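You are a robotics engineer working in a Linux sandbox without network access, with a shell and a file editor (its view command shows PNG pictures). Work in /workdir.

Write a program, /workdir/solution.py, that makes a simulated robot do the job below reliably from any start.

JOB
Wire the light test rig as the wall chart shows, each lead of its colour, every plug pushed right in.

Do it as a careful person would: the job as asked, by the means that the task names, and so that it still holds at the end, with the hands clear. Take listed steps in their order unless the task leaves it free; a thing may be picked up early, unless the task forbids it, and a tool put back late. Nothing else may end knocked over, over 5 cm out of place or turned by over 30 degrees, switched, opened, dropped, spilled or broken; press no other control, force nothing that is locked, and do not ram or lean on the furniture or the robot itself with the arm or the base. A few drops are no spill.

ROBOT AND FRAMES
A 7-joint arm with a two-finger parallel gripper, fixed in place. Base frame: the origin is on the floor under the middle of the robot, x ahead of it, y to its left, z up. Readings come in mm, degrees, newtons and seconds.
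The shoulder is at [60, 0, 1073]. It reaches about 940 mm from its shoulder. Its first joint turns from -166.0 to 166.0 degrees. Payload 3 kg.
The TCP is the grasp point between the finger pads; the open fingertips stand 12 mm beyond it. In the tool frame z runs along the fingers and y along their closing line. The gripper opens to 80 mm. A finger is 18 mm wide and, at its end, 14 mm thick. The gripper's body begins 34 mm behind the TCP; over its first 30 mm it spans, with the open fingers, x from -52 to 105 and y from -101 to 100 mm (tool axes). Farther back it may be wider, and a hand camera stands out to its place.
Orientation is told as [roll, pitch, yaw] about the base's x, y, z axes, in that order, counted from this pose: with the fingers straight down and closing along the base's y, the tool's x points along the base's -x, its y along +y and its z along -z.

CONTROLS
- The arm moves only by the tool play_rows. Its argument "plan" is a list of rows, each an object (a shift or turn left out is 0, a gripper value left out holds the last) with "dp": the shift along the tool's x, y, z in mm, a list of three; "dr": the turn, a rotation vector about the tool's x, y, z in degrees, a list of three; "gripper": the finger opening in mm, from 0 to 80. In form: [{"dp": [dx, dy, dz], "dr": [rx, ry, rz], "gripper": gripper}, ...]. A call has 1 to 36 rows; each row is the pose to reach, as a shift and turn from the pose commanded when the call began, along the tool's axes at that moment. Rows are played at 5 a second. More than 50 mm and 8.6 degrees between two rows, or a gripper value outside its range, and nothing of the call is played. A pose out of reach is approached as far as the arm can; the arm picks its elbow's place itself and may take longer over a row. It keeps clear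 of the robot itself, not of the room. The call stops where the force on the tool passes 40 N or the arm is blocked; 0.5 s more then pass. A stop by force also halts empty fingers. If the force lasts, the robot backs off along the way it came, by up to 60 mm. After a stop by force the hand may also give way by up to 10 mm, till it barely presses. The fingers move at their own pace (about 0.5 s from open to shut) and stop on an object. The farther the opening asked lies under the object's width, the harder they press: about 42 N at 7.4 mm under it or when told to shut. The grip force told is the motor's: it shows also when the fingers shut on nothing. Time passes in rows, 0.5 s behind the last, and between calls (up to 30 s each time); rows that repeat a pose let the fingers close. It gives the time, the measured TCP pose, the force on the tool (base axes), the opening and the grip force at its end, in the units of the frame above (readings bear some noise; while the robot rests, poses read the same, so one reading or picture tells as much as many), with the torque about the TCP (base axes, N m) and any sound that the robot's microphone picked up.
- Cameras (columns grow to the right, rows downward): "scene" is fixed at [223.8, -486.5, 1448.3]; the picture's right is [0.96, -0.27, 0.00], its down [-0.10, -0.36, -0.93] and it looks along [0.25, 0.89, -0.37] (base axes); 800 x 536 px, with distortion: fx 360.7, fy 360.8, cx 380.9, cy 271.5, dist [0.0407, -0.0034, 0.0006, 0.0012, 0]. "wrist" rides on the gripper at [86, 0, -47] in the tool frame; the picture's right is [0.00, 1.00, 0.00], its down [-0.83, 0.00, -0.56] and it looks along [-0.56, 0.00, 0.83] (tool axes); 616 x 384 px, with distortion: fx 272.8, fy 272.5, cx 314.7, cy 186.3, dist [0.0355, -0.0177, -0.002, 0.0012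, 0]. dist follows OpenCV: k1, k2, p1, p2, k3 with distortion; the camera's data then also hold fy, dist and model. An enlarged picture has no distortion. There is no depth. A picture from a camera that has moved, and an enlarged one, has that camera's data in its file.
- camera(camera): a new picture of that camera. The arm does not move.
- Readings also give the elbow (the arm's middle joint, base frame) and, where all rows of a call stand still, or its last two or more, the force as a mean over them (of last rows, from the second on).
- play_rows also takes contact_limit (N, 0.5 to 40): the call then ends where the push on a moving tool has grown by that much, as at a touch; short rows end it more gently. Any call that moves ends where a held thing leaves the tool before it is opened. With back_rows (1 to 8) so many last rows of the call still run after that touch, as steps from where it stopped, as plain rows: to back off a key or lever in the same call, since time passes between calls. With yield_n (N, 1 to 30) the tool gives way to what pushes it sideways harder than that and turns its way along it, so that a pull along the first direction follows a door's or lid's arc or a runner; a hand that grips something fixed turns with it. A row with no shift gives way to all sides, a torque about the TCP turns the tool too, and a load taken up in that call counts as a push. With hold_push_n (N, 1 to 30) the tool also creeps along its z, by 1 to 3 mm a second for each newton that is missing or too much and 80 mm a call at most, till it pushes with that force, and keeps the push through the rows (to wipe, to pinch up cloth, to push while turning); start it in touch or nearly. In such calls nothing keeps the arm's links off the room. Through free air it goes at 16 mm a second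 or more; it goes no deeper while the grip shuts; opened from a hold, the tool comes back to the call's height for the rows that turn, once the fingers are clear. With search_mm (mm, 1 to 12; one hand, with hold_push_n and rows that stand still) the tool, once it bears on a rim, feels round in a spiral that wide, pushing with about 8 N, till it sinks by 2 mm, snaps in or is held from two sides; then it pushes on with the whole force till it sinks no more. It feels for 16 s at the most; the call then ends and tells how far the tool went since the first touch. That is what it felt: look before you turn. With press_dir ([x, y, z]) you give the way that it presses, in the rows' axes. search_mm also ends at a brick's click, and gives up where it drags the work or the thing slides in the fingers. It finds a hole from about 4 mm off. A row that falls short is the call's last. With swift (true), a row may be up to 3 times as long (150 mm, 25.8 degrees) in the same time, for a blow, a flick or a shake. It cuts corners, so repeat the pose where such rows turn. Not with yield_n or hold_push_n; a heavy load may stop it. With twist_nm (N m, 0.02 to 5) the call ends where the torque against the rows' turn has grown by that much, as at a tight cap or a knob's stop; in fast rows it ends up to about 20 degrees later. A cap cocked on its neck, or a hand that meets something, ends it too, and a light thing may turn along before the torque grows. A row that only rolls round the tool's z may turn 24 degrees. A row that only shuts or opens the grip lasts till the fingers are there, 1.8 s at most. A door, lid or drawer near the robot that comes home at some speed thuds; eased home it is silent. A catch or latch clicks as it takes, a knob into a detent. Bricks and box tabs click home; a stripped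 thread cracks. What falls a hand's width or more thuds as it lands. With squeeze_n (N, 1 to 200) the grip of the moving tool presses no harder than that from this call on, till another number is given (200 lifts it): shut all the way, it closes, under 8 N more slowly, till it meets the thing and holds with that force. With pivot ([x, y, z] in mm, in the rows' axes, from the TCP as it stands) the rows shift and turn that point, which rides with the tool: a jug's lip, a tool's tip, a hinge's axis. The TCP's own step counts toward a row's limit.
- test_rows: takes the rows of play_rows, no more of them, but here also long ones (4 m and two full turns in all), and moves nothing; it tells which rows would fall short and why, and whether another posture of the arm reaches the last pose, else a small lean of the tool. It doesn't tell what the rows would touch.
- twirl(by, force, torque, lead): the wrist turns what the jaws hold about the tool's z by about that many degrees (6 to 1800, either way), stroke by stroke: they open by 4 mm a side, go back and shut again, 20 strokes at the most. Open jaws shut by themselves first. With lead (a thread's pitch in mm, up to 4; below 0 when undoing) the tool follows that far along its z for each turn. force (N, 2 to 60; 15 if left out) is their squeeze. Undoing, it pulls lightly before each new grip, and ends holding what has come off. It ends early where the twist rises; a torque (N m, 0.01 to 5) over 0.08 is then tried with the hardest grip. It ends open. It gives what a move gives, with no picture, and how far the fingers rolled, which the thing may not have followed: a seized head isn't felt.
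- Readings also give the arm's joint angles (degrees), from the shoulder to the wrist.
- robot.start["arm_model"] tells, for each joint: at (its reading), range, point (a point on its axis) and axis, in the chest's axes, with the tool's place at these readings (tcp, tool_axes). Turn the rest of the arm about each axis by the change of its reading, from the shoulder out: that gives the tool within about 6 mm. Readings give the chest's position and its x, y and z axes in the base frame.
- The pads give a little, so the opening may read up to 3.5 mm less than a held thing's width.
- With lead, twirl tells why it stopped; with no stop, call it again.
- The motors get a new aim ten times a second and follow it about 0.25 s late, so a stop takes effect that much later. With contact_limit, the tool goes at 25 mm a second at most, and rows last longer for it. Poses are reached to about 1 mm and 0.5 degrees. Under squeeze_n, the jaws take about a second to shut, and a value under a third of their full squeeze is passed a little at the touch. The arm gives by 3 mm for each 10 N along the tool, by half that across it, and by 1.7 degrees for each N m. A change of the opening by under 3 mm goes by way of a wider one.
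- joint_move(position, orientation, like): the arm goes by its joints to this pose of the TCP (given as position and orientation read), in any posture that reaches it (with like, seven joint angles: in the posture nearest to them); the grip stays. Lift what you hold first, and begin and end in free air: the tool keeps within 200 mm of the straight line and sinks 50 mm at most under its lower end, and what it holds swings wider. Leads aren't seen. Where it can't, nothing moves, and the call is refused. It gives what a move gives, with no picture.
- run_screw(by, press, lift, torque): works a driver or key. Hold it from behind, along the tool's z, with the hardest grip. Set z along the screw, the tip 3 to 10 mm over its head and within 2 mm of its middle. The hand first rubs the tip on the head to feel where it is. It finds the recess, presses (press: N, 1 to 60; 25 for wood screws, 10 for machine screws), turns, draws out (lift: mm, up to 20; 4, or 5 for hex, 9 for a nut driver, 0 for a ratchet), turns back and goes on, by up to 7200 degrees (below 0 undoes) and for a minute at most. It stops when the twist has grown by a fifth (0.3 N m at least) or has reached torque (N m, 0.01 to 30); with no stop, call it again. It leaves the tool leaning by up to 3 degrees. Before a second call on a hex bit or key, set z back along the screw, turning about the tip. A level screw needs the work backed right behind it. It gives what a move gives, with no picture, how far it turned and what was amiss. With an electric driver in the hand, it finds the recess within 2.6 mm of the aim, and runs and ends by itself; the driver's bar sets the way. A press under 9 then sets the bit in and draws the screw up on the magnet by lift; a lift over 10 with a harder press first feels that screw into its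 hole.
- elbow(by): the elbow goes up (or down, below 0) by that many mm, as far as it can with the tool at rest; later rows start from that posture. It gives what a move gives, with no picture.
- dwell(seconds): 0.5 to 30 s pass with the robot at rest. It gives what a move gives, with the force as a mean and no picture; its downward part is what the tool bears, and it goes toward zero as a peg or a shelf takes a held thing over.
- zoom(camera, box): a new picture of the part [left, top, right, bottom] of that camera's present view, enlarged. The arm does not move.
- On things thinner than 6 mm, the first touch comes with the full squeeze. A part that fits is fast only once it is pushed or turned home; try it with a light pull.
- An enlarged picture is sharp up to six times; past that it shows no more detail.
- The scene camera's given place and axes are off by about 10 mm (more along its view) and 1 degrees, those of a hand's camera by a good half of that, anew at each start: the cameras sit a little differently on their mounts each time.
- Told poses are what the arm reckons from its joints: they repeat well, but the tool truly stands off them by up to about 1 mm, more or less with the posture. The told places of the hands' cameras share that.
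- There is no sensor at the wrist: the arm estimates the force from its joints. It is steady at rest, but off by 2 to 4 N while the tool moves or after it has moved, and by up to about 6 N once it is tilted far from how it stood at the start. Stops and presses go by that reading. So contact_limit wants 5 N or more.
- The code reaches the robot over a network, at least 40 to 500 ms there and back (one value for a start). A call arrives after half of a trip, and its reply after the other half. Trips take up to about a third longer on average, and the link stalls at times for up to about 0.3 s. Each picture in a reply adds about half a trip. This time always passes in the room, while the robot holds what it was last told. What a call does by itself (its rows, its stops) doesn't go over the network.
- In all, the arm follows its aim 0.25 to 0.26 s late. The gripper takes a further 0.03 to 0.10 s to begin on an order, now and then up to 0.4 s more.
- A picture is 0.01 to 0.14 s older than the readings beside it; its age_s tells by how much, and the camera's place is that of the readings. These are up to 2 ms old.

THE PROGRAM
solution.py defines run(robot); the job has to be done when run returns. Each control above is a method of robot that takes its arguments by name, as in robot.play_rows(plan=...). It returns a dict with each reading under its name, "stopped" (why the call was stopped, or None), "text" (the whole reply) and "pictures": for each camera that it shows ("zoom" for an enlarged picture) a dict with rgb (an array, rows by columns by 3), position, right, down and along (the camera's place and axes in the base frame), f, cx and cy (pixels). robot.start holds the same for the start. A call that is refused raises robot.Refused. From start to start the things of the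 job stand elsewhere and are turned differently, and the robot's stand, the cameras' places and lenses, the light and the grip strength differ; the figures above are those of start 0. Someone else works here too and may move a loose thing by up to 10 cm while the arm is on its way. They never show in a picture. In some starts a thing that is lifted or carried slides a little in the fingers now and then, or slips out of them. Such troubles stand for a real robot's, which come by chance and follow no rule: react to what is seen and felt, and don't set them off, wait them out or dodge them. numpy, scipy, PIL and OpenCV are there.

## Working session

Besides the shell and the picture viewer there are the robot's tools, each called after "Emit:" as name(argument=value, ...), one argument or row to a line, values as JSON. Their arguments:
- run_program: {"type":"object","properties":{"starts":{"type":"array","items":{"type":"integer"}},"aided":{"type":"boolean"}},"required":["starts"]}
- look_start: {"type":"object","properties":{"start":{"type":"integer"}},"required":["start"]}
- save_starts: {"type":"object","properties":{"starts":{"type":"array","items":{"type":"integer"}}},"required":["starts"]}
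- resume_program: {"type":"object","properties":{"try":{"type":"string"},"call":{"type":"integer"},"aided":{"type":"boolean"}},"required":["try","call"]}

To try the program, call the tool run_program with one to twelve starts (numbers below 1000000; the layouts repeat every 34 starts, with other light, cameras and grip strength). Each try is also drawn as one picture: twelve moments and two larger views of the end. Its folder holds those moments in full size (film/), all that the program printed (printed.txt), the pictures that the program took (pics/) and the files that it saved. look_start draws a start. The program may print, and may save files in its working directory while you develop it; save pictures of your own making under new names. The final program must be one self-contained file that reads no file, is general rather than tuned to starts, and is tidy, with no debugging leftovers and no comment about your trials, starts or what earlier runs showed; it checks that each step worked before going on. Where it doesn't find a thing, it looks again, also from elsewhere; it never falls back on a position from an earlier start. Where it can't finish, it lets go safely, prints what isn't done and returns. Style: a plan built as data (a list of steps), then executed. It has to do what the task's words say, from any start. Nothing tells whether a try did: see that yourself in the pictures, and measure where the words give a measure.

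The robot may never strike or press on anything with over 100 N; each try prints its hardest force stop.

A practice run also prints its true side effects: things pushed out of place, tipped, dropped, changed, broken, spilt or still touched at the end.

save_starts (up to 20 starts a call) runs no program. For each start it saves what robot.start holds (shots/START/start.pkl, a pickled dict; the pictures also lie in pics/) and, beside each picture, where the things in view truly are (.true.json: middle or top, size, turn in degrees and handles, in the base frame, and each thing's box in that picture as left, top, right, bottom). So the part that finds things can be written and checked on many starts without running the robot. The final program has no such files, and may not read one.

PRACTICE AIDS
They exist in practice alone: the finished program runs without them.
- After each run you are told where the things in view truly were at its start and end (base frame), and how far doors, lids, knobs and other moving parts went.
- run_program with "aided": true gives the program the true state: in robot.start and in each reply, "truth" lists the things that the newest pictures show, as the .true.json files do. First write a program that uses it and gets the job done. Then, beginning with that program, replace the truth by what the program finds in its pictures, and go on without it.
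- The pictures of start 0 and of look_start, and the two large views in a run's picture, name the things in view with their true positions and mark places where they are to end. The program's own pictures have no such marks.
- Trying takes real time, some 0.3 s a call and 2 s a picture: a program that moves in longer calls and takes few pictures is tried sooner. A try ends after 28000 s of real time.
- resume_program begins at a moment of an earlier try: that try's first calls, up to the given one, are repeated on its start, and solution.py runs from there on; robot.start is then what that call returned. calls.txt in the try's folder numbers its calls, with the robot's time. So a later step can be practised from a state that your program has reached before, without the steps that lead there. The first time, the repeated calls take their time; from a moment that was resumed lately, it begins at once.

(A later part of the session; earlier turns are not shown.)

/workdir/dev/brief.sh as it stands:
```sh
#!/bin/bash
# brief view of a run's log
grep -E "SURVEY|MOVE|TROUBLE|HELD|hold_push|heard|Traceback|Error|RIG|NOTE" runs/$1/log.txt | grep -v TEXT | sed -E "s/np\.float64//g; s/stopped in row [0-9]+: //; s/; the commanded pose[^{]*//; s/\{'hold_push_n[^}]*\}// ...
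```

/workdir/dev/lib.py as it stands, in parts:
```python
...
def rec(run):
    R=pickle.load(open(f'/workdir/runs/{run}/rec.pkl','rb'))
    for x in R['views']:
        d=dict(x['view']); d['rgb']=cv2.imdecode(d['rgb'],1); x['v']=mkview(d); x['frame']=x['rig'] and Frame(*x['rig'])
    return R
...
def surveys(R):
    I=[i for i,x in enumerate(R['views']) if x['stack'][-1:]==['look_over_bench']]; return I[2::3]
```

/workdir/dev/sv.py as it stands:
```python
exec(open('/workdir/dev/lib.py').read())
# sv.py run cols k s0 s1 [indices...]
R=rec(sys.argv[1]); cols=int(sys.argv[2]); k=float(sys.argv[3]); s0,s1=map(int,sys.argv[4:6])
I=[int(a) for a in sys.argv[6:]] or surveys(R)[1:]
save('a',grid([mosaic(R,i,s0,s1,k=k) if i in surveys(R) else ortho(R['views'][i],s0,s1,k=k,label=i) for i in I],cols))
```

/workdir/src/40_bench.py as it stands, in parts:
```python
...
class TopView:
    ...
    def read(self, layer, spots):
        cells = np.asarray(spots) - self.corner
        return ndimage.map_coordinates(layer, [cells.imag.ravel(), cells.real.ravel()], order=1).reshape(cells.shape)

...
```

Emit:
run_program(
  starts=[15,2,3,5,8,9,10,11,13,16,17,18],
  aided=true,
)

```text
start 15: the program ran to its end; ended at 618 s after 252 calls; force stops 0; side effects: none; picture: runs/012_start15/film.png
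truly, at the start (base frame, mm): black test lead middle [77.0, 709.0, 743.0]; black barrel plug middle [13.0, 633.0, 747.0], turned 155.0 degrees; black barrel plug middle [60.0, 611.0, 747.0], turned 155.0 degrees; black test lead middle [231.0, 582.0, 743.0]; black barrel plug middle [132.0, 568.0, 747.0], turned 113.0 degrees; black barrel plug middle [153.0, 521.0, 747.0], turned 113.0 degrees; green test lead middle [356.0, 456.0, 743.0]; green barrel plug middle [297.0, 351.0, 747.0], turned 163.0 degrees; green barrel plug middle [346.0, 336.0, 747.0], turned 163.0 degrees; blue test lead middle [505.0, 230.0, 743.0]; blue barrel plug middle [386.0, 228.0, 747.0], turned 100.0 degrees; blue barrel plug middle [395.0, 177.0, 747.0], turned 100.0 degrees; red test lead middle [279.0, 626.0, 774.0]; red barrel plug middle [236.0, 527.0, 747.0], turned 160.0 degrees; red barrel plug middle [284.0, 509.0, 747.0], turned 160.0 degrees
truly, at the end (base frame, mm): black test lead middle [107.0, 704.0, 763.0]; black barrel plug middle [198.0, 743.0, 783.0], turned -45.0 degrees; black barrel plug middle [139.0, 803.0, 782.0], turned -45.0 degrees; black test lead middle [197.0, 613.0, 764.0]; black barrel plug middle [286.0, 656.0, 782.0], turned -45.0 degrees; black barrel plug middle [235.0, 706.0, 783.0], turned -43.0 degrees; green test lead middle [347.0, 457.0, 759.0]; green barrel plug middle [511.0, 430.0, 782.0], turned -45.0 degrees; green barrel plug middle [317.0, 624.0, 782.0], turned -44.0 degrees; blue test lead middle [409.0, 418.0, 764.0]; blue barrel plug middle [348.0, 593.0, 781.0], turned -45.0 degrees; blue barrel plug middle [579.0, 363.0, 782.0], turned -45.0 degrees; red test lead middle [342.0, 454.0, 757.0]; red barrel plug middle [379.0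, 562.0, 782.0], turned -45.0 degrees; red barrel plug middle [444.0, 497.0, 782.0], turned -45.0 degrees
truly, parts that move: door lever turns from 0 (shut) to 40 (open) degrees: -0 at the start, -0 to -0 on the way, -0 at the end
The rig is wired as the chart shows.

start 2: the program ran to its end; ended at 749 s after 331 calls; force stops 0; side effects: none; picture: runs/012_start2/film.png
truly, at the start (base frame, mm): black test lead middle [190.0, 591.0, 743.0]; black barrel plug middle [90.0, 589.0, 747.0], turned 106.0 degrees; black barrel plug middle [105.0, 539.0, 747.0], turned 106.0 degrees; black test lead middle [299.0, 453.0, 743.0]; black barrel plug middle [200.0, 447.0, 747.0], turned 108.0 degrees; black barrel plug middle [216.0, 398.0, 747.0], turned 108.0 degrees; green test lead middle [512.0, 390.0, 743.0]; green barrel plug middle [438.0, 352.0, 747.0], turned 125.0 degrees; green barrel plug middle [468.0, 309.0, 747.0], turned 125.0 degrees; blue test lead middle [536.0, 228.0, 743.0]; blue barrel plug middle [485.0, 119.0, 747.0], turned 168.0 degrees; blue barrel plug middle [536.0, 108.0, 747.0], turned 168.0 degrees; red test lead middle [373.0, 489.0, 743.0]; red barrel plug middle [306.0, 391.0, 747.0], turned 159.0 degrees; red barrel plug middle [354.0, 372.0, 747.0], turned 159.0 degrees; blue t-shirt middle [685.0, 25.0, 788.0], its own corners (two of the hem, then the upper outer ends) [[613.0, 86.0, 748.0], [706.0, 31.0, 746.0], [537.0, -10.0, 756.0], [679.0, 116.0, 745.0]], the middle of its top edge [741.0, -76.0, 748.0], 12% lying open
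truly, at the end (base frame, mm): black test lead middle [175.0, 635.0, 762.0]; black barrel plug middle [269.0, 672.0, 782.0], turned -44.0 degrees; black barrel plug middle [209.0, 732.0, 782.0], turned -45.0 degrees; black test lead middle [270.0, 540.0, 762.0]; black barrel plug middle [356.0, 585.0, 782.0], turned -45.0 degrees; black barrel plug middle [306.0, 636.0, 782.0], turned -45.0 degrees; green test lead middle [416.0, 399.0, 758.0]; green barrel plug middle [388.0, 554.0, 782.0], turned 136.0 degrees; green barrel plug middle [582.0, 359.0, 782.0], turned 136.0 degrees; blue test lead middle [484.0, 348.0, 764.0]; blue barrel plug middle [419.0, 523.0, 782.0], turned -45.0 degrees; blue barrel plug middle [649.0, 292.0, 782.0], turned -45.0 degrees; red test lead middle [407.0, 394.0, 762.0]; red barrel plug middle [514.0, 427.0, 782.0], turned 133.0 degrees; red barrel plug middle [450.0, 491.0, 783.0], turned 136.0 degrees
green lead from splitter A to green IN: the fingers closed on nothing; looking again
green lead from splitter A to green IN: the fingers closed on nothing; looking again
The rig is wired as the chart shows.

start 3: the program ran to its end; ended at 673 s after 312 calls; force stops 0; side effects: none; picture: runs/012_start3/film.png
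truly, at the start (base frame, mm): black test lead middle [168.0, 581.0, 743.0]; black barrel plug middle [82.0, 531.0, 747.0], turned 135.0 degrees; black barrel plug middle [119.0, 495.0, 747.0], turned 135.0 degrees; black test lead middle [380.0, 523.0, 743.0]; black barrel plug middle [295.0, 494.0, 747.0], turned 129.0 degrees; black barrel plug middle [328.0, 454.0, 747.0], turned 129.0 degrees; green test lead middle [464.0, 275.0, 743.0]; green barrel plug middle [358.0, 216.0, 747.0], turned 132.0 degrees; green barrel plug middle [393.0, 177.0, 747.0], turned 132.0 degrees; blue test lead middle [696.0, 130.0, 743.0]; blue barrel plug middle [584.0, 89.0, 747.0], turned 120.0 degrees; blue barrel plug middle [610.0, 44.0, 747.0], turned 120.0 degrees; red test lead middle [480.0, 375.0, 744.0]; red barrel plug middle [367.0, 333.0, 747.0], turned 122.0 degrees; red barrel plug middle [395.0, 290.0, 747.0], turned 122.0 degrees
truly, at the end (base frame, mm): black test lead middle [245.0, 565.0, 763.0]; black barrel plug middle [340.0, 602.0, 782.0], turned -45.0 degrees; black barrel plug middle [280.0, 661.0, 782.0], turned -45.0 degrees; black test lead middle [369.0, 484.0, 777.0]; black barrel plug middle [376.0, 565.0, 782.0], turned -45.0 degrees; black barrel plug middle [427.0, 514.0, 782.0], turned -45.0 degrees; green test lead middle [489.0, 316.0, 757.0]; green barrel plug middle [653.0, 289.0, 782.0], turned -45.0 degrees; green barrel plug middle [458.0, 483.0, 782.0], turned -45.0 degrees; blue test lead middle [561.0, 279.0, 767.0]; blue barrel plug middle [489.0, 451.0, 783.0], turned -44.0 degrees; blue barrel plug middle [720.0, 222.0, 782.0], turned -45.0 degrees; red test lead middle [480.0, 341.0, 762.0]; red barrel plug middle [521.0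, 421.0, 782.0], turned -45.0 degrees; red barrel plug middle [585.0, 356.0, 783.0], turned -49.0 degrees
The rig is wired as the chart shows.

start 5: the program ran to its end; ended at 1058 s after 514 calls; force stops 0; side effects: none; picture: runs/012_start5/film.png
truly, at the start (base frame, mm): black test lead middle [256.0, 578.0, 743.0]; black barrel plug middle [158.0, 563.0, 747.0], turned 114.0 degrees; black barrel plug middle [179.0, 515.0, 747.0], turned 114.0 degrees; black test lead middle [388.0, 591.0, 743.0]; black barrel plug middle [323.0, 539.0, 747.0], turned 143.0 degrees; black barrel plug middle [364.0, 507.0, 747.0], turned 143.0 degrees; green test lead middle [544.0, 371.0, 746.0]; green barrel plug middle [446.0, 362.0, 747.0], turned 120.0 degrees; green barrel plug middle [472.0, 317.0, 747.0], turned 119.0 degrees; blue test lead middle [589.0, 281.0, 743.0]; blue barrel plug middle [498.0, 202.0, 747.0], turned 144.0 degrees; blue barrel plug middle [540.0, 171.0, 747.0], turned 144.0 degrees; red test lead middle [460.0, 486.0, 743.0]; red barrel plug middle [370.0, 420.0, 747.0], turned 159.0 degrees; red barrel plug middle [418.0, 402.0, 747.0], turned 159.0 degrees
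truly, at the end (base frame, mm): black test lead middle [247.0, 634.0, 762.0]; black barrel plug middle [339.0, 673.0, 782.0], turned -45.0 degrees; black barrel plug middle [280.0, 732.0, 782.0], turned -45.0 degrees; black test lead middle [357.0, 545.0, 761.0]; black barrel plug middle [427.0, 585.0, 782.0], turned -45.0 degrees; black barrel plug middle [376.0, 636.0, 782.0], turned -45.0 degrees; green test lead middle [514.0, 399.0, 782.0]; green barrel plug middle [529.0, 358.0, 747.0], turned 16.0 degrees; green barrel plug middle [519.0, 387.0, 757.0], turned -150.0 degrees; blue test lead middle [551.0, 367.0, 768.0]; blue barrel plug middle [489.0, 523.0, 782.0], turned 135.0 degrees; red test lead middle [513.0, 404.0, 773.0]; red barrel plug middle [521.0, 491.0, 782.0], turned -44.0 degrees; red barrel plug middle [586.0, 427.0, 782.0], turned -45.0 degrees
green lead from splitter A to green IN: the plug did not snap in; looking again
green lead from splitter A to green IN: the fingers closed on nothing; looking again
green lead from splitter A to green IN: the plug no longer lies where it was seen; looking again
Could not plug in the green lead from splitter A to green IN: its plugs are not both in their sockets
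blue lead from splitter B to blue IN: the plug did not snap in; looking again
green lead from splitter A to green IN: the plug no longer lies where it was seen; looking again
green lead from splitter A to green IN: the fingers closed on something else; looking again
green lead from splitter A to green IN: the hand has no room at the plug; looking again
green lead from splitter A to green IN: the hand has no room at the plug; looking again
green lead from splitter A to green IN: the hand has no room at the plug; looking again
green lead from splitter A to green IN: the hand has no room at the plug; looking again
green lead from splitter A to green IN: the hand has no room at the plug; looking again
green lead from splitter A to green IN: the hand has no room at the plug; looking again
Could not plug in the green lead from splitter A to green IN: its plugs are not both in their sockets
green lead from splitter A to green IN: the hand has no room at the plug; looking again
green lead from splitter A to green IN: the hand has no room at the plug; looking again
green lead from splitter A to green IN: the hand has no room at the plug; looking again
green lead from splitter A to green IN: the hand has no room at the plug; looking again
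green lead from splitter A to green IN: the hand has no room at the plug; looking again
green lead from splitter A to green IN: the hand has no room at the plug; looking again
green lead from splitter A to green IN: the hand has no room at the plug; looking again
green lead from splitter A to green IN: the hand has no room at the plug; looking again
Could not plug in the green lead from splitter A to green IN: its plugs are not both in their sockets
Not done: the green lead from splitter A to green IN.

start 8: the program ran to its end; ended at 527 s after 241 calls; force stops 0; side effects: none; picture: runs/012_start8/film.png
truly, at the start (base frame, mm): black test lead middle [158.0, 624.0, 743.0]; black barrel plug middle [61.0, 601.0, 747.0], turned 119.0 degrees; black barrel plug middle [86.0, 556.0, 747.0], turned 119.0 degrees; black test lead middle [325.0, 636.0, 743.0]; black barrel plug middle [234.0, 598.0, 747.0], turned 146.0 degrees; black barrel plug middle [277.0, 569.0, 747.0], turned 146.0 degrees; green test lead middle [516.0, 424.0, 743.0]; green barrel plug middle [420.0, 361.0, 747.0], turned 170.0 degrees; green barrel plug middle [471.0, 352.0, 747.0], turned 170.0 degrees; blue test lead middle [550.0, 282.0, 743.0]; blue barrel plug middle [438.0, 237.0, 747.0], turned 125.0 degrees; blue barrel plug middle [467.0, 194.0, 747.0], turned 125.0 degrees; red test lead middle [418.0, 512.0, 743.0]; red barrel plug middle [309.0, 460.0, 747.0], turned 141.0 degrees; red barrel plug middle [349.0, 428.0, 747.0], turned 141.0 degrees
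truly, at the end (base frame, mm): black test lead middle [210.0, 671.0, 762.0]; black barrel plug middle [304.0, 708.0, 782.0], turned -45.0 degrees; black barrel plug middle [245.0, 767.0, 782.0], turned -45.0 degrees; black test lead middle [295.0, 596.0, 762.0]; black barrel plug middle [392.0, 620.0, 783.0], turned -45.0 degrees; black barrel plug middle [341.0, 671.0, 782.0], turned -45.0 degrees; green test lead middle [490.0, 467.0, 756.0]; green barrel plug middle [423.0, 589.0, 782.0], turned -45.0 degrees; green barrel plug middle [617.0, 394.0, 782.0], turned -44.0 degrees; blue test lead middle [511.0, 385.0, 761.0]; blue barrel plug middle [685.0, 328.0, 782.0], turned -45.0 degrees; blue barrel plug middle [454.0, 558.0, 783.0], turned -45.0 degrees; red test lead middle [431.0, 473.0, 765.0]; red barrel plug middle [550.0, 461.0, 783.0], turned -45.0 degrees; red barrel plug middle [485.0, 527.0, 782.0], turned -45.0 degrees; blue t-shirt middle [721.0, 61.0, 788.0], its own corners (two of the hem, then the upper outer ends) [[649.0, 121.0, 748.0], [742.0, 67.0, 746.0], [573.0, 26.0, 756.0], [714.0, 152.0, 745.0]], the middle of its top edge [776.0, -41.0, 748.0], 12% lying open
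truly, parts that move: door lever turns from 0 (shut) to 40 (open) degrees: -0 at the start, -0 to -0 on the way, -0 at the end
The rig is wired as the chart shows.

start 9: the program ran to its end; ended at 584 s after 273 calls; force stops 0; side effects: none; picture: runs/012_start9/film.png
truly, at the start (base frame, mm): black test lead middle [196.0, 545.0, 744.0]; black barrel plug middle [97.0, 548.0, 747.0], turned 101.0 degrees; black barrel plug middle [108.0, 499.0, 747.0], turned 106.0 degrees; black test lead middle [266.0, 510.0, 744.0]; black barrel plug middle [196.0, 446.0, 747.0], turned 150.0 degrees; black barrel plug middle [234.0, 412.0, 747.0], turned 151.0 degrees; green test lead middle [485.0, 384.0, 743.0]; green barrel plug middle [375.0, 340.0, 747.0], turned 136.0 degrees; green barrel plug middle [412.0, 304.0, 747.0], turned 136.0 degrees; blue test lead middle [498.0, 279.0, 743.0]; blue barrel plug middle [396.0, 207.0, 747.0], turned 161.0 degrees; blue barrel plug middle [444.0, 190.0, 747.0], turned 161.0 degrees; red test lead middle [366.0, 401.0, 743.0]; red barrel plug middle [292.0, 328.0, 747.0], turned 116.0 degrees; red barrel plug middle [315.0, 282.0, 747.0], turned 116.0 degrees
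truly, at the end (base frame, mm): black test lead middle [210.0, 626.0, 766.0]; black barrel plug middle [269.0, 672.0, 782.0], turned -44.0 degrees; black barrel plug middle [209.0, 732.0, 782.0], turned -45.0 degrees; black test lead middle [287.0, 576.0, 761.0]; black barrel plug middle [357.0, 585.0, 782.0], turned -45.0 degrees; black barrel plug middle [306.0, 636.0, 782.0], turned -45.0 degrees; green test lead middle [441.0, 403.0, 772.0]; green barrel plug middle [582.0, 359.0, 782.0], turned 134.0 degrees; green barrel plug middle [388.0, 554.0, 782.0], turned 136.0 degrees; blue test lead middle [473.0, 355.0, 757.0]; blue barrel plug middle [649.0, 292.0, 782.0], turned -45.0 degrees; blue barrel plug middle [419.0, 523.0, 782.0], turned -45.0 degrees; red test lead middle [471.0, 415.0, 757.0]; red barrel plug middle [515.0, 427.0, 782.0], turned -45.0 degrees; red barrel plug middle [450.0, 492.0, 782.0], turned 135.0 degrees; blue t-shirt middle [685.0, 25.0, 788.0], its own corners (two of the hem, then the upper outer ends) [[613.0, 86.0, 748.0], [706.0, 31.0, 746.0], [537.0, -10.0, 756.0], [679.0, 116.0, 745.0]], the middle of its top edge [741.0, -76.0, 748.0], 12% lying open
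The rig is wired as the chart shows.

start 10: the program ran to its end; ended at 562 s after 255 calls; force stops 0; side effects: none; picture: runs/012_start10/film.png
truly, at the start (base frame, mm): black test lead middle [248.0, 731.0, 743.0]; black barrel plug middle [186.0, 671.0, 747.0], turned 156.0 degrees; black barrel plug middle [233.0, 649.0, 747.0], turned 156.0 degrees; black test lead middle [277.0, 538.0, 743.0]; black barrel plug middle [184.0, 501.0, 747.0], turned 127.0 degrees; black barrel plug middle [215.0, 459.0, 747.0], turned 127.0 degrees; green test lead middle [550.0, 411.0, 743.0]; green barrel plug middle [455.0, 357.0, 747.0], turned 156.0 degrees; green barrel plug middle [502.0, 336.0, 747.0], turned 156.0 degrees; blue test lead middle [650.0, 309.0, 743.0]; blue barrel plug middle [567.0, 284.0, 747.0], turned 129.0 degrees; blue barrel plug middle [599.0, 244.0, 747.0], turned 129.0 degrees; red test lead middle [420.0, 462.0, 743.0]; red barrel plug middle [299.0, 467.0, 747.0], turned 100.0 degrees; red barrel plug middle [308.0, 416.0, 747.0], turned 100.0 degrees
truly, at the end (base frame, mm): black test lead middle [231.0, 671.0, 773.0]; black barrel plug middle [245.0, 767.0, 782.0], turned -45.0 degrees; black barrel plug middle [304.0, 708.0, 782.0], turned 135.0 degrees; black test lead middle [304.0, 577.0, 763.0]; black barrel plug middle [392.0, 620.0, 783.0], turned -43.0 degrees; black barrel plug middle [341.0, 671.0, 782.0], turned -45.0 degrees; green test lead middle [507.0, 460.0, 756.0]; green barrel plug middle [617.0, 395.0, 782.0], turned -45.0 degrees; green barrel plug middle [423.0, 589.0, 782.0], turned -45.0 degrees; blue test lead middle [523.0, 392.0, 755.0]; blue barrel plug middle [684.0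, 328.0, 782.0], turned -46.0 degrees; blue barrel plug middle [455.0, 557.0, 782.0], turned -43.0 degrees; red test lead middle [446.0, 461.0, 763.0]; red barrel plug middle [550.0, 462.0, 782.0], turned -45.0 degrees; red barrel plug middle [485.0, 527.0, 782.0], turned -45.0 degrees; blue t-shirt middle [721.0, 61.0, 788.0], its own corners (two of the hem, then the upper outer ends) [[649.0, 121.0, 748.0], [742.0, 67.0, 746.0], [573.0, 26.0, 756.0], [714.0, 152.0, 745.0]], the middle of its top edge [776.0, -41.0, 748.0], 12% lying open
The rig is wired as the chart shows.

start 11: the program ran to its end; ended at 1627 s after 691 calls; force stops 0; side effects: none; picture: runs/012_start11/film.png
truly, at the start (base frame, mm): black test lead middle [267.0, 650.0, 744.0]; black barrel plug middle [180.0, 603.0, 747.0], turned 133.0 degrees; black barrel plug middle [215.0, 565.0, 747.0], turned 133.0 degrees; black test lead middle [235.0, 559.0, 743.0]; black barrel plug middle [159.0, 494.0, 747.0], turned 146.0 degrees; black barrel plug middle [202.0, 465.0, 747.0], turned 146.0 degrees; green test lead middle [451.0, 450.0, 744.0]; green barrel plug middle [406.0, 341.0, 747.0], turned 167.0 degrees; green barrel plug middle [447.0, 328.0, 747.0], turned 172.0 degrees; blue test lead middle [580.0, 307.0, 743.0]; blue barrel plug middle [530.0, 197.0, 747.0], turned 168.0 degrees; blue barrel plug middle [581.0, 186.0, 747.0], turned 168.0 degrees; red test lead middle [425.0, 416.0, 743.0]; red barrel plug middle [306.0, 409.0, 747.0], turned 111.0 degrees; red barrel plug middle [319.0, 357.0, 747.0], turned 104.0 degrees; blue t-shirt middle [721.0, 61.0, 788.0], its own corners (two of the hem, then the upper outer ends) [[649.0, 121.0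, 748.0], [742.0, 67.0, 746.0], [573.0, 26.0, 756.0], [714.0, 152.0, 745.0]], the middle of its top edge [776.0, -41.0, 748.0], 12% lying open
truly, at the end (base frame, mm): black test lead middle [217.0, 680.0, 764.0]; black barrel plug middle [245.0, 767.0, 782.0], turned -45.0 degrees; black barrel plug middle [303.0, 708.0, 781.0], turned -43.0 degrees; black test lead middle [279.0, 689.0, 786.0]; black barrel plug middle [211.0, 723.0, 747.0], turned 41.0 degrees; black barrel plug middle [341.0, 671.0, 782.0], turned -49.0 degrees; green test lead middle [484.0, 456.0, 766.0]; green barrel plug middle [617.0, 395.0, 782.0], turned -46.0 degrees; green barrel plug middle [423.0, 589.0, 783.0], turned -43.0 degrees; blue test lead middle [530.0, 396.0, 763.0]; blue barrel plug middle [454.0, 558.0, 782.0], turned -45.0 degrees; blue barrel plug middle [685.0, 327.0, 782.0], turned -45.0 degrees; red test lead middle [479.0, 455.0, 758.0]; red barrel plug middle [550.0, 462.0, 782.0], turned -45.0 degrees; red barrel plug middle [485.0, 527.0, 783.0], turned -45.0 degrees; blue t-shirt middle [721.0, 61.0, 788.0], its own corners (two of the hem, then the upper outer ends) [[649.0, 121.0, 748.0], [742.0, 67.0, 746.0], [573.0, 26.0, 756.0], [714.0, 152.0, 745.0]], the middle of its top edge [776.0, -41.0, 748.0], 12% lying open
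truly, parts that move: door lever turns from 0 (shut) to 40 (open) degrees: -0 at the start, -0 to -0 on the way, -0 at the end
black lead from supply OUT to dimmer IN: a finger came down on something; looking again
black lead from dimmer OUT to splitter IN: the plug did not snap in; looking again
black lead from dimmer OUT to splitter IN: the hand did not get where it was sent; looking again
black lead from dimmer OUT to splitter IN: the plug did not snap in; looking again
black lead from dimmer OUT to splitter IN: the hand did not get where it was sent; looking again
Could not plug in the black lead from dimmer OUT to splitter IN: its plugs are not both in their sockets
black lead from dimmer OUT to splitter IN: a finger came down on something; looking again
black lead from dimmer OUT to splitter IN: a finger came down on something; looking again
black lead from dimmer OUT to splitter IN: a finger came down on something; looking again
black lead from dimmer OUT to splitter IN: a finger came down on something; looking again
black lead from dimmer OUT to splitter IN: a finger came down on something; looking again
black lead from dimmer OUT to splitter IN: the fingers closed on nothing; looking again
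black lead from dimmer OUT to splitter IN: the fingers closed on nothing; looking again
black lead from dimmer OUT to splitter IN: the fingers closed on nothing; looking again
Could not plug in the black lead from dimmer OUT to splitter IN: its plugs are not both in their sockets
black lead from dimmer OUT to splitter IN: a finger came down on something; looking again
black lead from dimmer OUT to splitter IN: the fingers closed on nothing; looking again
black lead from dimmer OUT to splitter IN: the fingers closed on nothing; looking again
black lead from dimmer OUT to splitter IN: a finger came down on something; looking again
black lead from dimmer OUT to splitter IN: the fingers closed on nothing; looking again
black lead from dimmer OUT to splitter IN: the fingers closed on nothing; looking again
Could not plug in the black lead from dimmer OUT to splitter IN: its plugs are not both in their sockets
Not done: the black lead from dimmer OUT to splitter IN.

start 13: the program ran to its end; ended at 592 s after 246 calls; force stops 0; side effects: none; picture: runs/012_start13/film.png
truly, at the start (base frame, mm): black test lead middle [247.0, 620.0, 744.0]; black barrel plug middle [174.0, 549.0, 747.0], turned 151.0 degrees; black barrel plug middle [220.0, 527.0, 747.0], turned 146.0 degrees; black test lead middle [304.0, 569.0, 744.0]; black barrel plug middle [268.0, 478.0, 747.0], turned 171.0 degrees; black barrel plug middle [315.0, 470.0, 747.0], turned 172.0 degrees; green test lead middle [569.0, 330.0, 744.0]; green barrel plug middle [481.0, 245.0, 747.0], turned 143.0 degrees; green barrel plug middle [523.0, 224.0, 747.0], turned 142.0 degrees; blue test lead middle [747.0, 242.0, 743.0]; blue barrel plug middle [637.0, 224.0, 747.0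], turned 96.0 degrees; blue barrel plug middle [643.0, 173.0, 747.0], turned 96.0 degrees; red test lead middle [529.0, 328.0, 743.0]; red barrel plug middle [408.0, 328.0, 747.0], turned 108.0 degrees; red barrel plug middle [421.0, 278.0, 747.0], turned 106.0 degrees
truly, at the end (base frame, mm): black test lead middle [314.0, 661.0, 765.0]; black barrel plug middle [375.0, 708.0, 783.0], turned -45.0 degrees; black barrel plug middle [315.0, 767.0, 781.0], turned 135.0 degrees; black test lead middle [388.0, 621.0, 765.0]; black barrel plug middle [462.0, 620.0, 783.0], turned -45.0 degrees; black barrel plug middle [412.0, 671.0, 783.0], turned 136.0 degrees; green test lead middle [522.0, 422.0, 760.0]; green barrel plug middle [688.0, 395.0, 782.0], turned -45.0 degrees; green barrel plug middle [494.0, 589.0, 782.0], turned -45.0 degrees; blue test lead middle [593.0, 382.0, 767.0]; blue barrel plug middle [525.0, 558.0, 782.0], turned -45.0 degrees; blue barrel plug middle [755.0, 328.0, 782.0], turned -45.0 degrees; red test lead middle [520.0, 406.0, 755.0]; red barrel plug middle [621.0, 462.0, 782.0], turned -45.0 degrees; red barrel plug middle [556.0, 527.0, 782.0], turned -45.0 degrees
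truly, parts that move: door lever turns from 0 (shut) to 40 (open) degrees: -0 at the start, -0 to -0 on the way, -0 at the end
red lead from splitter C to red IN: a plug is not to be seen; looking again
The rig is wired as the chart shows.

start 16: the program ran to its end; ended at 669 s after 294 calls; force stops 0; side effects: none; picture: runs/012_start16/film.png
truly, at the start (base frame, mm): black test lead middle [184.0, 601.0, 743.0]; black barrel plug middle [140.0, 512.0, 747.0], turned 169.0 degrees; black barrel plug middle [191.0, 502.0, 747.0], turned 169.0 degrees; black test lead middle [244.0, 481.0, 745.0]; black barrel plug middle [158.0, 431.0, 747.0], turned 134.0 degrees; black barrel plug middle [193.0, 396.0, 747.0], turned 136.0 degrees; green test lead middle [470.0, 195.0, 743.0]; green barrel plug middle [356.0, 153.0, 747.0], turned 123.0 degrees; green barrel plug middle [384.0, 110.0, 747.0], turned 123.0 degrees; blue test lead middle [585.0, 231.0, 743.0]; blue barrel plug middle [495.0, 175.0, 747.0], turned 171.0 degrees; blue barrel plug middle [546.0, 167.0, 747.0], turned 171.0 degrees; red test lead middle [297.0, 452.0, 743.0]; red barrel plug middle [222.0, 357.0, 747.0], turned 154.0 degrees; red barrel plug middle [269.0, 334.0, 747.0], turned 153.0 degrees
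truly, at the end (base frame, mm): black test lead middle [178.0, 563.0, 763.0]; black barrel plug middle [269.0, 602.0, 782.0], turned -45.0 degrees; black barrel plug middle [209.0, 661.0, 782.0], turned -46.0 degrees; black test lead middle [268.0, 471.0, 763.0]; black barrel plug middle [357.0, 514.0, 782.0], turned -45.0 degrees; black barrel plug middle [306.0, 565.0, 783.0], turned -44.0 degrees; green test lead middle [416.0, 316.0, 763.0]; green barrel plug middle [582.0, 288.0, 783.0], turned -45.0 degrees; green barrel plug middle [387.0, 483.0, 782.0], turned -47.0 degrees; blue test lead middle [525.0, 314.0, 780.0]; blue barrel plug middle [419.0, 452.0, 782.0], turned -44.0 degrees; blue barrel plug middle [649.0, 221.0, 782.0], turned -44.0 degrees; red test lead middle [426.0, 306.0, 758.0]; red barrel plug middle [450.0, 421.0, 782.0], turned -45.0 degrees; red barrel plug middle [515.0, 356.0, 782.0], turned -45.0 degrees; blue t-shirt middle [685.0, -45.0, 788.0], its own corners (two of the hem, then the upper outer ends) [[613.0, 15.0, 748.0], [706.0, -39.0, 746.0], [537.0, -80.0, 756.0], [679.0, 46.0, 745.0]], the middle of its top edge [741.0, -147.0, 748.0], 12% lying open
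truly, parts that move: door lever turns from 0 (shut) to 40 (open) degrees: -0 at the start, -0 to -0 on the way, -0 at the end
The rig is wired as the chart shows.

start 17: the program ran to its end; ended at 501 s after 237 calls; force stops 0; side effects: none; picture: runs/012_start17/film.png
truly, at the start (base frame, mm): black test lead middle [157.0, 640.0, 743.0]; black barrel plug middle [58.0, 634.0, 747.0], turned 109.0 degrees; black barrel plug middle [75.0, 585.0, 747.0], turned 109.0 degrees; black test lead middle [249.0, 624.0, 743.0]; black barrel plug middle [180.0, 553.0, 747.0], turned 151.0 degrees; black barrel plug middle [226.0, 528.0, 747.0], turned 152.0 degrees; green test lead middle [457.0, 361.0, 743.0]; green barrel plug middle [337.0, 358.0, 747.0], turned 103.0 degrees; green barrel plug middle [349.0, 308.0, 747.0], turned 104.0 degrees; blue test lead middle [489.0, 333.0, 743.0]; blue barrel plug middle [385.0, 266.0, 747.0], turned 131.0 degrees; blue barrel plug middle [425.0, 235.0, 747.0], turned 134.0 degrees; red test lead middle [360.0, 545.0, 743.0]; red barrel plug middle [252.0, 491.0, 747.0], turned 129.0 degrees; red barrel plug middle [285.0, 451.0, 747.0], turned 129.0 degrees
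truly, at the end (base frame, mm): black test lead middle [174.0, 707.0, 763.0]; black barrel plug middle [269.0, 743.0, 782.0], turned -45.0 degrees; black test lead middle [271.0, 611.0, 763.0]; black barrel plug middle [357.0, 656.0, 782.0], turned -45.0 degrees; black barrel plug middle [305.0, 706.0, 783.0], turned -44.0 degrees; green test lead middle [427.0, 469.0, 772.0]; green barrel plug middle [582.0, 430.0, 782.0], turned -45.0 degrees; green barrel plug middle [388.0, 624.0, 782.0], turned 135.0 degrees; blue test lead middle [500.0, 429.0, 782.0]; blue barrel plug middle [649.0, 363.0, 782.0], turned -44.0 degrees; blue barrel plug middle [419.0, 593.0, 783.0], turned -43.0 degrees; red test lead middle [410.0, 501.0, 763.0]; red barrel plug middle [515.0, 497.0, 782.0], turned -45.0 degrees; red barrel plug middle [450.0, 562.0, 782.0], turned -45.0 degrees; blue t-shirt middle [685.0, 96.0, 788.0], its own corners (two of the hem, then the upper outer ends) [[613.0, 157.0, 748.0], [706.0, 102.0, 746.0], [537.0, 61.0, 756.0], [679.0, 187.0, 745.0]], the middle of its top edge [741.0, -5.0, 748.0], 12% lying open; grey laundry basket middle [675.0, 74.0, 785.0], turned -135.0 degrees
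The rig is wired as the chart shows.

start 18: the program ran to its end; ended at 505 s after 260 calls; force stops 0; side effects: none; picture: runs/012_start18/film.png
truly, at the start (base frame, mm): black test lead middle [217.0, 624.0, 743.0]; black barrel plug middle [146.0, 554.0, 747.0], turned 150.0 degrees; black barrel plug middle [191.0, 528.0, 747.0], turned 150.0 degrees; black test lead middle [403.0, 430.0, 743.0]; black barrel plug middle [303.0, 428.0, 747.0], turned 106.0 degrees; black barrel plug middle [318.0, 378.0, 747.0], turned 106.0 degrees; green test lead middle [544.0, 201.0, 744.0]; green barrel plug middle [428.0, 167.0, 747.0], turned 120.0 degrees; green barrel plug middle [453.0, 123.0, 747.0], turned 117.0 degrees; blue test lead middle [659.0, 187.0, 744.0]; blue barrel plug middle [596.0, 86.0, 747.0], turned 160.0 degrees; blue barrel plug middle [644.0, 66.0, 747.0], turned 162.0 degrees; red test lead middle [506.0, 356.0, 743.0]; red barrel plug middle [390.0, 328.0, 747.0], turned 117.0 degrees; red barrel plug middle [413.0, 283.0, 747.0], turned 117.0 degrees
truly, at the end (base frame, mm): black test lead middle [246.0, 564.0, 762.0]; black barrel plug middle [340.0, 602.0, 782.0], turned -45.0 degrees; black barrel plug middle [280.0, 661.0, 782.0], turned -45.0 degrees; black test lead middle [339.0, 471.0, 763.0]; black barrel plug middle [427.0, 514.0, 782.0], turned -45.0 degrees; black barrel plug middle [376.0, 565.0, 782.0], turned -44.0 degrees; green test lead middle [524.0, 313.0, 765.0]; green barrel plug middle [653.0, 289.0, 782.0], turned -45.0 degrees; green barrel plug middle [458.0, 483.0, 782.0], turned 135.0 degrees; blue test lead middle [548.0, 296.0, 771.0]; blue barrel plug middle [720.0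, 221.0, 782.0], turned 138.0 degrees; blue barrel plug middle [489.0, 452.0, 783.0], turned -45.0 degrees; red test lead middle [478.0, 343.0, 767.0]; red barrel plug middle [586.0, 356.0, 782.0], turned -45.0 degrees; red barrel plug middle [521.0, 421.0, 782.0], turned 135.0 degrees
truly, parts that move: door lever turns from 0 (shut) to 40 (open) degrees: -0 at the start, -0 to -0 on the way, -0 at the end
blue lead from splitter B to blue IN: the hand did not get where it was sent; looking again
The rig is wired as the chart shows.
```

```bash
cd /workdir; dev/brief.sh 012_start5 230 | awk '/MOVE (green|splitter A)/{f=1} f' | grep -v "^  v" | sed -E 's/\| IN.*//' | head -60; python - <<'E'
exec(open('/workdir/dev/lib.py').read())
print(surveys(rec('012_start5')))
E
```

```text
MOVE green IN PLUG cost 0.00 swing -164 g(38,-158)@164 f1 (-6,0) a0 k0 g6
   HELD v39 [((0, 90), [-0.8, 3.6, -8.0])]
   #142 t320 insert play10  at 187.0,-20.4,50.5 w12.9 f[ 0. -9.  1.]  sank{'went': [2.5, 3.3, 0.9]}
TROUBLE in insert the plug did not snap in
SURVEY v42 r(-56,-171)@-159:1.38 r(-8,-153)@-152:1.39 g(19,-217)@73:1.47 g(86,-178)@164:1.48 b(189,-235)@-174:1.45 b(240,-228)@-170:1.45 
MOVE green IN SHIFT cost 1.81 swing -73 g(19,-217)@73 f1 (7,0) a0 k0 g4.5
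SURVEY v46 r(-56,-171)@-159:1.39 r(-8,-153)@-152:1.39 g(87,-180)@161:1.40 g(140,-208)@124:1.50 b(190,-236)@-173:1.46 b(241,-228)@-169:1.45 
MOVE green IN SHIFT cost 3.31 swing 236 g(140,-208)@124 f-1 (7,0) a0 k0 g4.5
SURVEY v50 r(-56,-171)@-159:1.37 r(-8,-153)@-152:1.39 g(52,-165)@-50:1.24 g(88,-181)@169:1.49 b(189,-236)@-167:1.46 b(240,-228)@-170:1.45 
MOVE splitter A SHIFT cost 4.81 swing 191 g(88,-181)@169 f-1 (7,0) a0 k0 g4.5
SURVEY v54 r(-55,-171)@-159:1.39 r(-8,-153)@-152:1.38 g(57,-146)@-102:1.33 g(68,-129)@-78:1.16 b(181,-238)@-140:1.47 b(236,-228)@-146:1.46 
MOVE splitter A SHIFT cost 7.86 swing -258 g(57,-146)@-102 f-1 (-36,-49) a0 k0 g4.0
TROUBLE in pick the fingers closed on nothing
SURVEY v58 r(-56,-171)@-159:1.38 r(-8,-153)@-152:1.41 g(57,-146)@-101:1.34 g(69,-128)@-78:1.12 b(182,-239)@-139:1.47 b(236,-228)@-146:1.47 
MOVE splitter A SHIFT cost 7.93 swing -259 g(57,-146)@-101 f-1 (-32,-58) a0 k0 g4.0
SURVEY v62 k(-364,-13)@-105:0.98 g(-309,-97)@91:0.86 g(-305,-136)@-140:0.88 b(-124,-128)@-98:0.84 g(-110,-101)@130:0.88 b(-97,-125)@-107:1.22 r(-82,-177)@-148:1.42 r(-56,-171)@-156:1.18 r(-13,-156)@-160:1.31 b(47,-185)@-132:1.25 b
MOVE green IN SHIFT cost 10.41 swing 147 g(117,-147)@-147 f-1 (-78,-3) a0 k-25 g4.0
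TROUBLE in look_closer the plug no longer lies where it was seen
SURVEY v66 b(-94,-124)@103:1.37 r(-83,-178)@-148:1.45 b(-74,-142)@136:1.39 r(-28,-155)@-146:1.37 g(3,-101)@147:1.43 g(142,-84)@-163:1.48 
MOVE splitter A SHIFT cost 7.58 swing 163 g(142,-84)@-163 f-1 (0,0) a0 k0 g4.5
SURVEY v70 b(-94,-124)@104:1.36 r(-83,-178)@-149:1.45 b(-75,-143)@135:1.39 r(-30,-154)@-147:1.15 g(-6,-109)@128:1.26 g(87,-139)@-110:1.52 
TROUBLE in wire its plugs are not both in their sockets
MOVE splitter C PLUG cost 0.39 swing -211 r(-83,-178)@-149 f1 (-6,0) a0 k-10 g6
   HELD v72 [((1, 90), [-0.8, 6.0, -8.7])]
   #280 t628 insert play10  at 0.5,-20.7,50.7 w12.9 f[  0. -10.   2.]  sank{'went': [4.8, 4.8, 0.4], 'heard': 'snap'}
SURVEY v75 b(-86,-125)@105:1.41 b(-63,-139)@147:1.35 r(-28,-156)@-150:1.27 g(-5,-111)@124:1.17 g(87,-140)@-110:1.52 
MOVE red IN SHIFT cost 4.54 swing 150 r(-28,-156)@-150 f-1 (-53,71) a0 k25 g4.0
SURVEY v79 b(-110,-135)@130:1.44 b(-105,-92)@101:1.42 r(-78,-209)@-90:1.38 g(-9,-83)@129:1.05 g(75,-142)@-122:1.31 
MOVE red IN PLUG cost 0.00 swing 90 r(-78,-209)@-90 f1 (-6,0) a0 k0 g6
   HELD v81 [((0, 89), [-0.8, 5.3, -7.3])]
   #318 t709 insert play10  at 92.4,-19.0,49.1 w12.9 f[ 1. -9.  2.]  sank{'went': [4.9, 5.2, -0.1], 'heard': 'snap'}
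SURVEY v84 b(-109,-136)@126:1.44 b(-105,-92)@100:1.44 g(-9,-77)@130:0.95 g(81,-133)@-144:1.52 
MOVE blue IN SHIFT cost 6.37 swing 234 b(-109,-136)@126 f-1 (14,0) a0 k30 g4.5
SURVEY v88 b(-138,-89)@80:1.34 b(-63,-164)@-80:1.43 g(-21,-84)@-174:0.83 g(80,-131)@-145:1.49 
MOVE blue IN PLUG cost 0.00 swing 80 b(-63,-164)@-80 f1 (-6,0) a0 k0 g6
   HELD v90 [((-180, 90), [-0.3, 6.4, -7.7])]
   #355 t790 insert play10  at 283.1,-19.6,50.1 w12.9 f[ -2. -10.   2.]  sank{'went': [4.3, 3.8, 0.5], 'heard': 'snap'}
SURVEY v93 b(59,-193)@166:1.44 g(108,-116)@-167:0.89 
MOVE splitter B PLUG cost 0.00 swing -166 b(59,-193)@166 f1 (-6,0) a0 k0 g6
   HELD v95 [((178, 66), [-0.7, 6.1, -2.9])]
   #376 t842 insert play10  at -43.2,-25.0,54.3 w13.3 f[-0. -9.  2.]  sank{'went': [2.3, 1.3, 5.1]}
TROUBLE in insert the plug did not snap in
SURVEY v98 b(15,-164)@22:1.46 
MOVE splitter B PLUG cost 0.15 swing -22 b(15,-164)@22 f1 (-6,0) a0 k0 g3
   HELD v100 [((-179, 89), [-0.4, 3.3, -8.1])]
   #400 t891 insert play10  at -43.5,-17.8,49.6 w12.9 f[  1. -10.   2.]  sank{'went': [4.0, 3.8, -0.1], 'heard': 'snap'}
SURVEY v103 g(68,-92)@91:0.81 g(108,-98)@-133:0.80 
MOVE green IN SHIFT cost 13.99 swing -91 g(68,-92)@91 f-1 (-71,-16) a0 k25 g4.0
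TROUBLE in look_closer the plug no longer lies where it was seen
SURVEY v107 g(76,-92)@-85:0.87 g(107,-98)@-133:0.86 
MOVE green IN SHIFT cost 23.43 swing 133 g(107,-98)@-133 f-1 (14,0) a0 k0 g4.5
TROUBLE in pick the fingers closed on something else
SURVEY v111 g(79,-86)@-80:1.24 
MOVE splitter A SHIFT cost 40.00 swing 80 None
SURVEY v114 g(76,-85)@-82:1.40 
MOVE splitter A SHIFT cost 40.00 swing 82 None
SURVEY v117 g(77,-85)@-81:1.28 
MOVE splitter A SHIFT cost 40.00 swing 81 None
SURVEY v120 g(79,-86)@-80:1.30 
MOVE splitter A SHIFT cost 40.00 swing 80 None
[10, 13, 18, 23, 28, 32, 37, 42, 46, 50, 54, 58, 62, 66, 70, 75, 79, 84, 88, 93, 98, 103, 107, 111, 114, 117, 120, 123, 126, 129, 132, 135, 138, 141, 144, 147, 150, 153]
```

```bash
cd /workdir && python dev/sv.py 012_start5 3 1.0 -200 330 37 42 46 50 54 58 62 66 70 75 84 103; grep -E "^   #(13[5-9]|14[0-9]) |TEXT" runs/012_start5/log.txt | sed -n '1,40p' | grep -A12 "#135" | cut -c1-330
```

```text
   #135 t293 pick play10 {'contact_limit': 7} at 39.3,-154.2,14.9 w25.5 f[-0. -0.  1.] q[  31   37   11  116   -5   44 -162]  
   #136 t295 pick play4  at 39.3,-154.2,14.9 w12.9 f[ 0. -0.  1.] q[  31   37   11  116   -5   44 -162]  
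   #137 t297 pick play7  at 40.2,-153.2,46.7 w12.9 f[-0. -0. -1.] q[  30   33   12  117   -4   46 -163]  
   #138 t304 insert/carry play29  at 187.3,-83.8,115.0 w12.9 f[-1. -0.  1.] q[ 43  28 -12 120  29  19 -38]  
   #139 t306 insert play8  at 187.1,-40.5,49.5 w12.9 f[-0. -0.  1.] q[ 42  41 -10 109  32  17 -39]  
   #141 t308 insert play13 {'contact_limit': 6} at 187.7,-27.6,49.6 w12.9 f[-0.  0.  0.] q[ 42  43 -10 106  32  18 -38] stopped in row 8: the force on the tool changed by as much as was asked; the commanded pose now lies on the row's line, as far along as the tool got 
   #142 t320 insert play10 {'hold_push_n': 20, 'search_mm': 5} at 187.0,-20.4,50.5 w12.9 f[ 0. -9.  1.] q[ 44  44 -13 103  29  23 -33] stopped in row 10: it sank and bears again, or is held from two sides; the commanded pose is now the measured one {'the tool went since the first touch': [2.5, 3.3, 0.9]}
      TEXT clock: 319.6 | position: [648.2, 355.2, 791.0] | orientation: [0.3, -13.5, 43.3] | ft_force: [-3.6, -1.8, 1.5] | mean force: [-6.35, -6.56, 1.14] | wrist_torque: [-0.22, 0.05, -0.14] | gripper_width: 12.9 | grip_force: 23.1 | joint angles: [44.0, 44.1, -12.7, 102.6, 28.6, 23.1, -32.8] | elbow: [271.9, 180.0, 1244.0] |
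   #143 t322 insert play7  at 187.0,-61.9,49.1 w12.9 f[0. 1. 0.] q[ 41  39  -8 113  32  15 -40]  
   #144 t325 recover/lay_down/carry play15  at 16.3,-215.6,114.6 w12.9 f[-1.  1.  1.] q[ 84  12 -33 152  17   2   5]  
   #145 t327 recover/lay_down play6  at 15.5,-213.9,34.2 w12.9 f[-0.  0.  2.] q[ 59  26  -7 147  22  -9   1]  
   #146 t330 recover/lay_down play9 {'contact_limit': 7} at 15.2,-214.0,16.0 w12.9 f[-1.  0.  2.] q[ 56  30  -4 146  22 -11   2]  
   #147 t332 recover/lay_down/let_go play4  at 15.2,-214.0,16.0 w23.8 f[-1.  1.  2.] q[ 56  30  -4 146  22 -11   2]  
```

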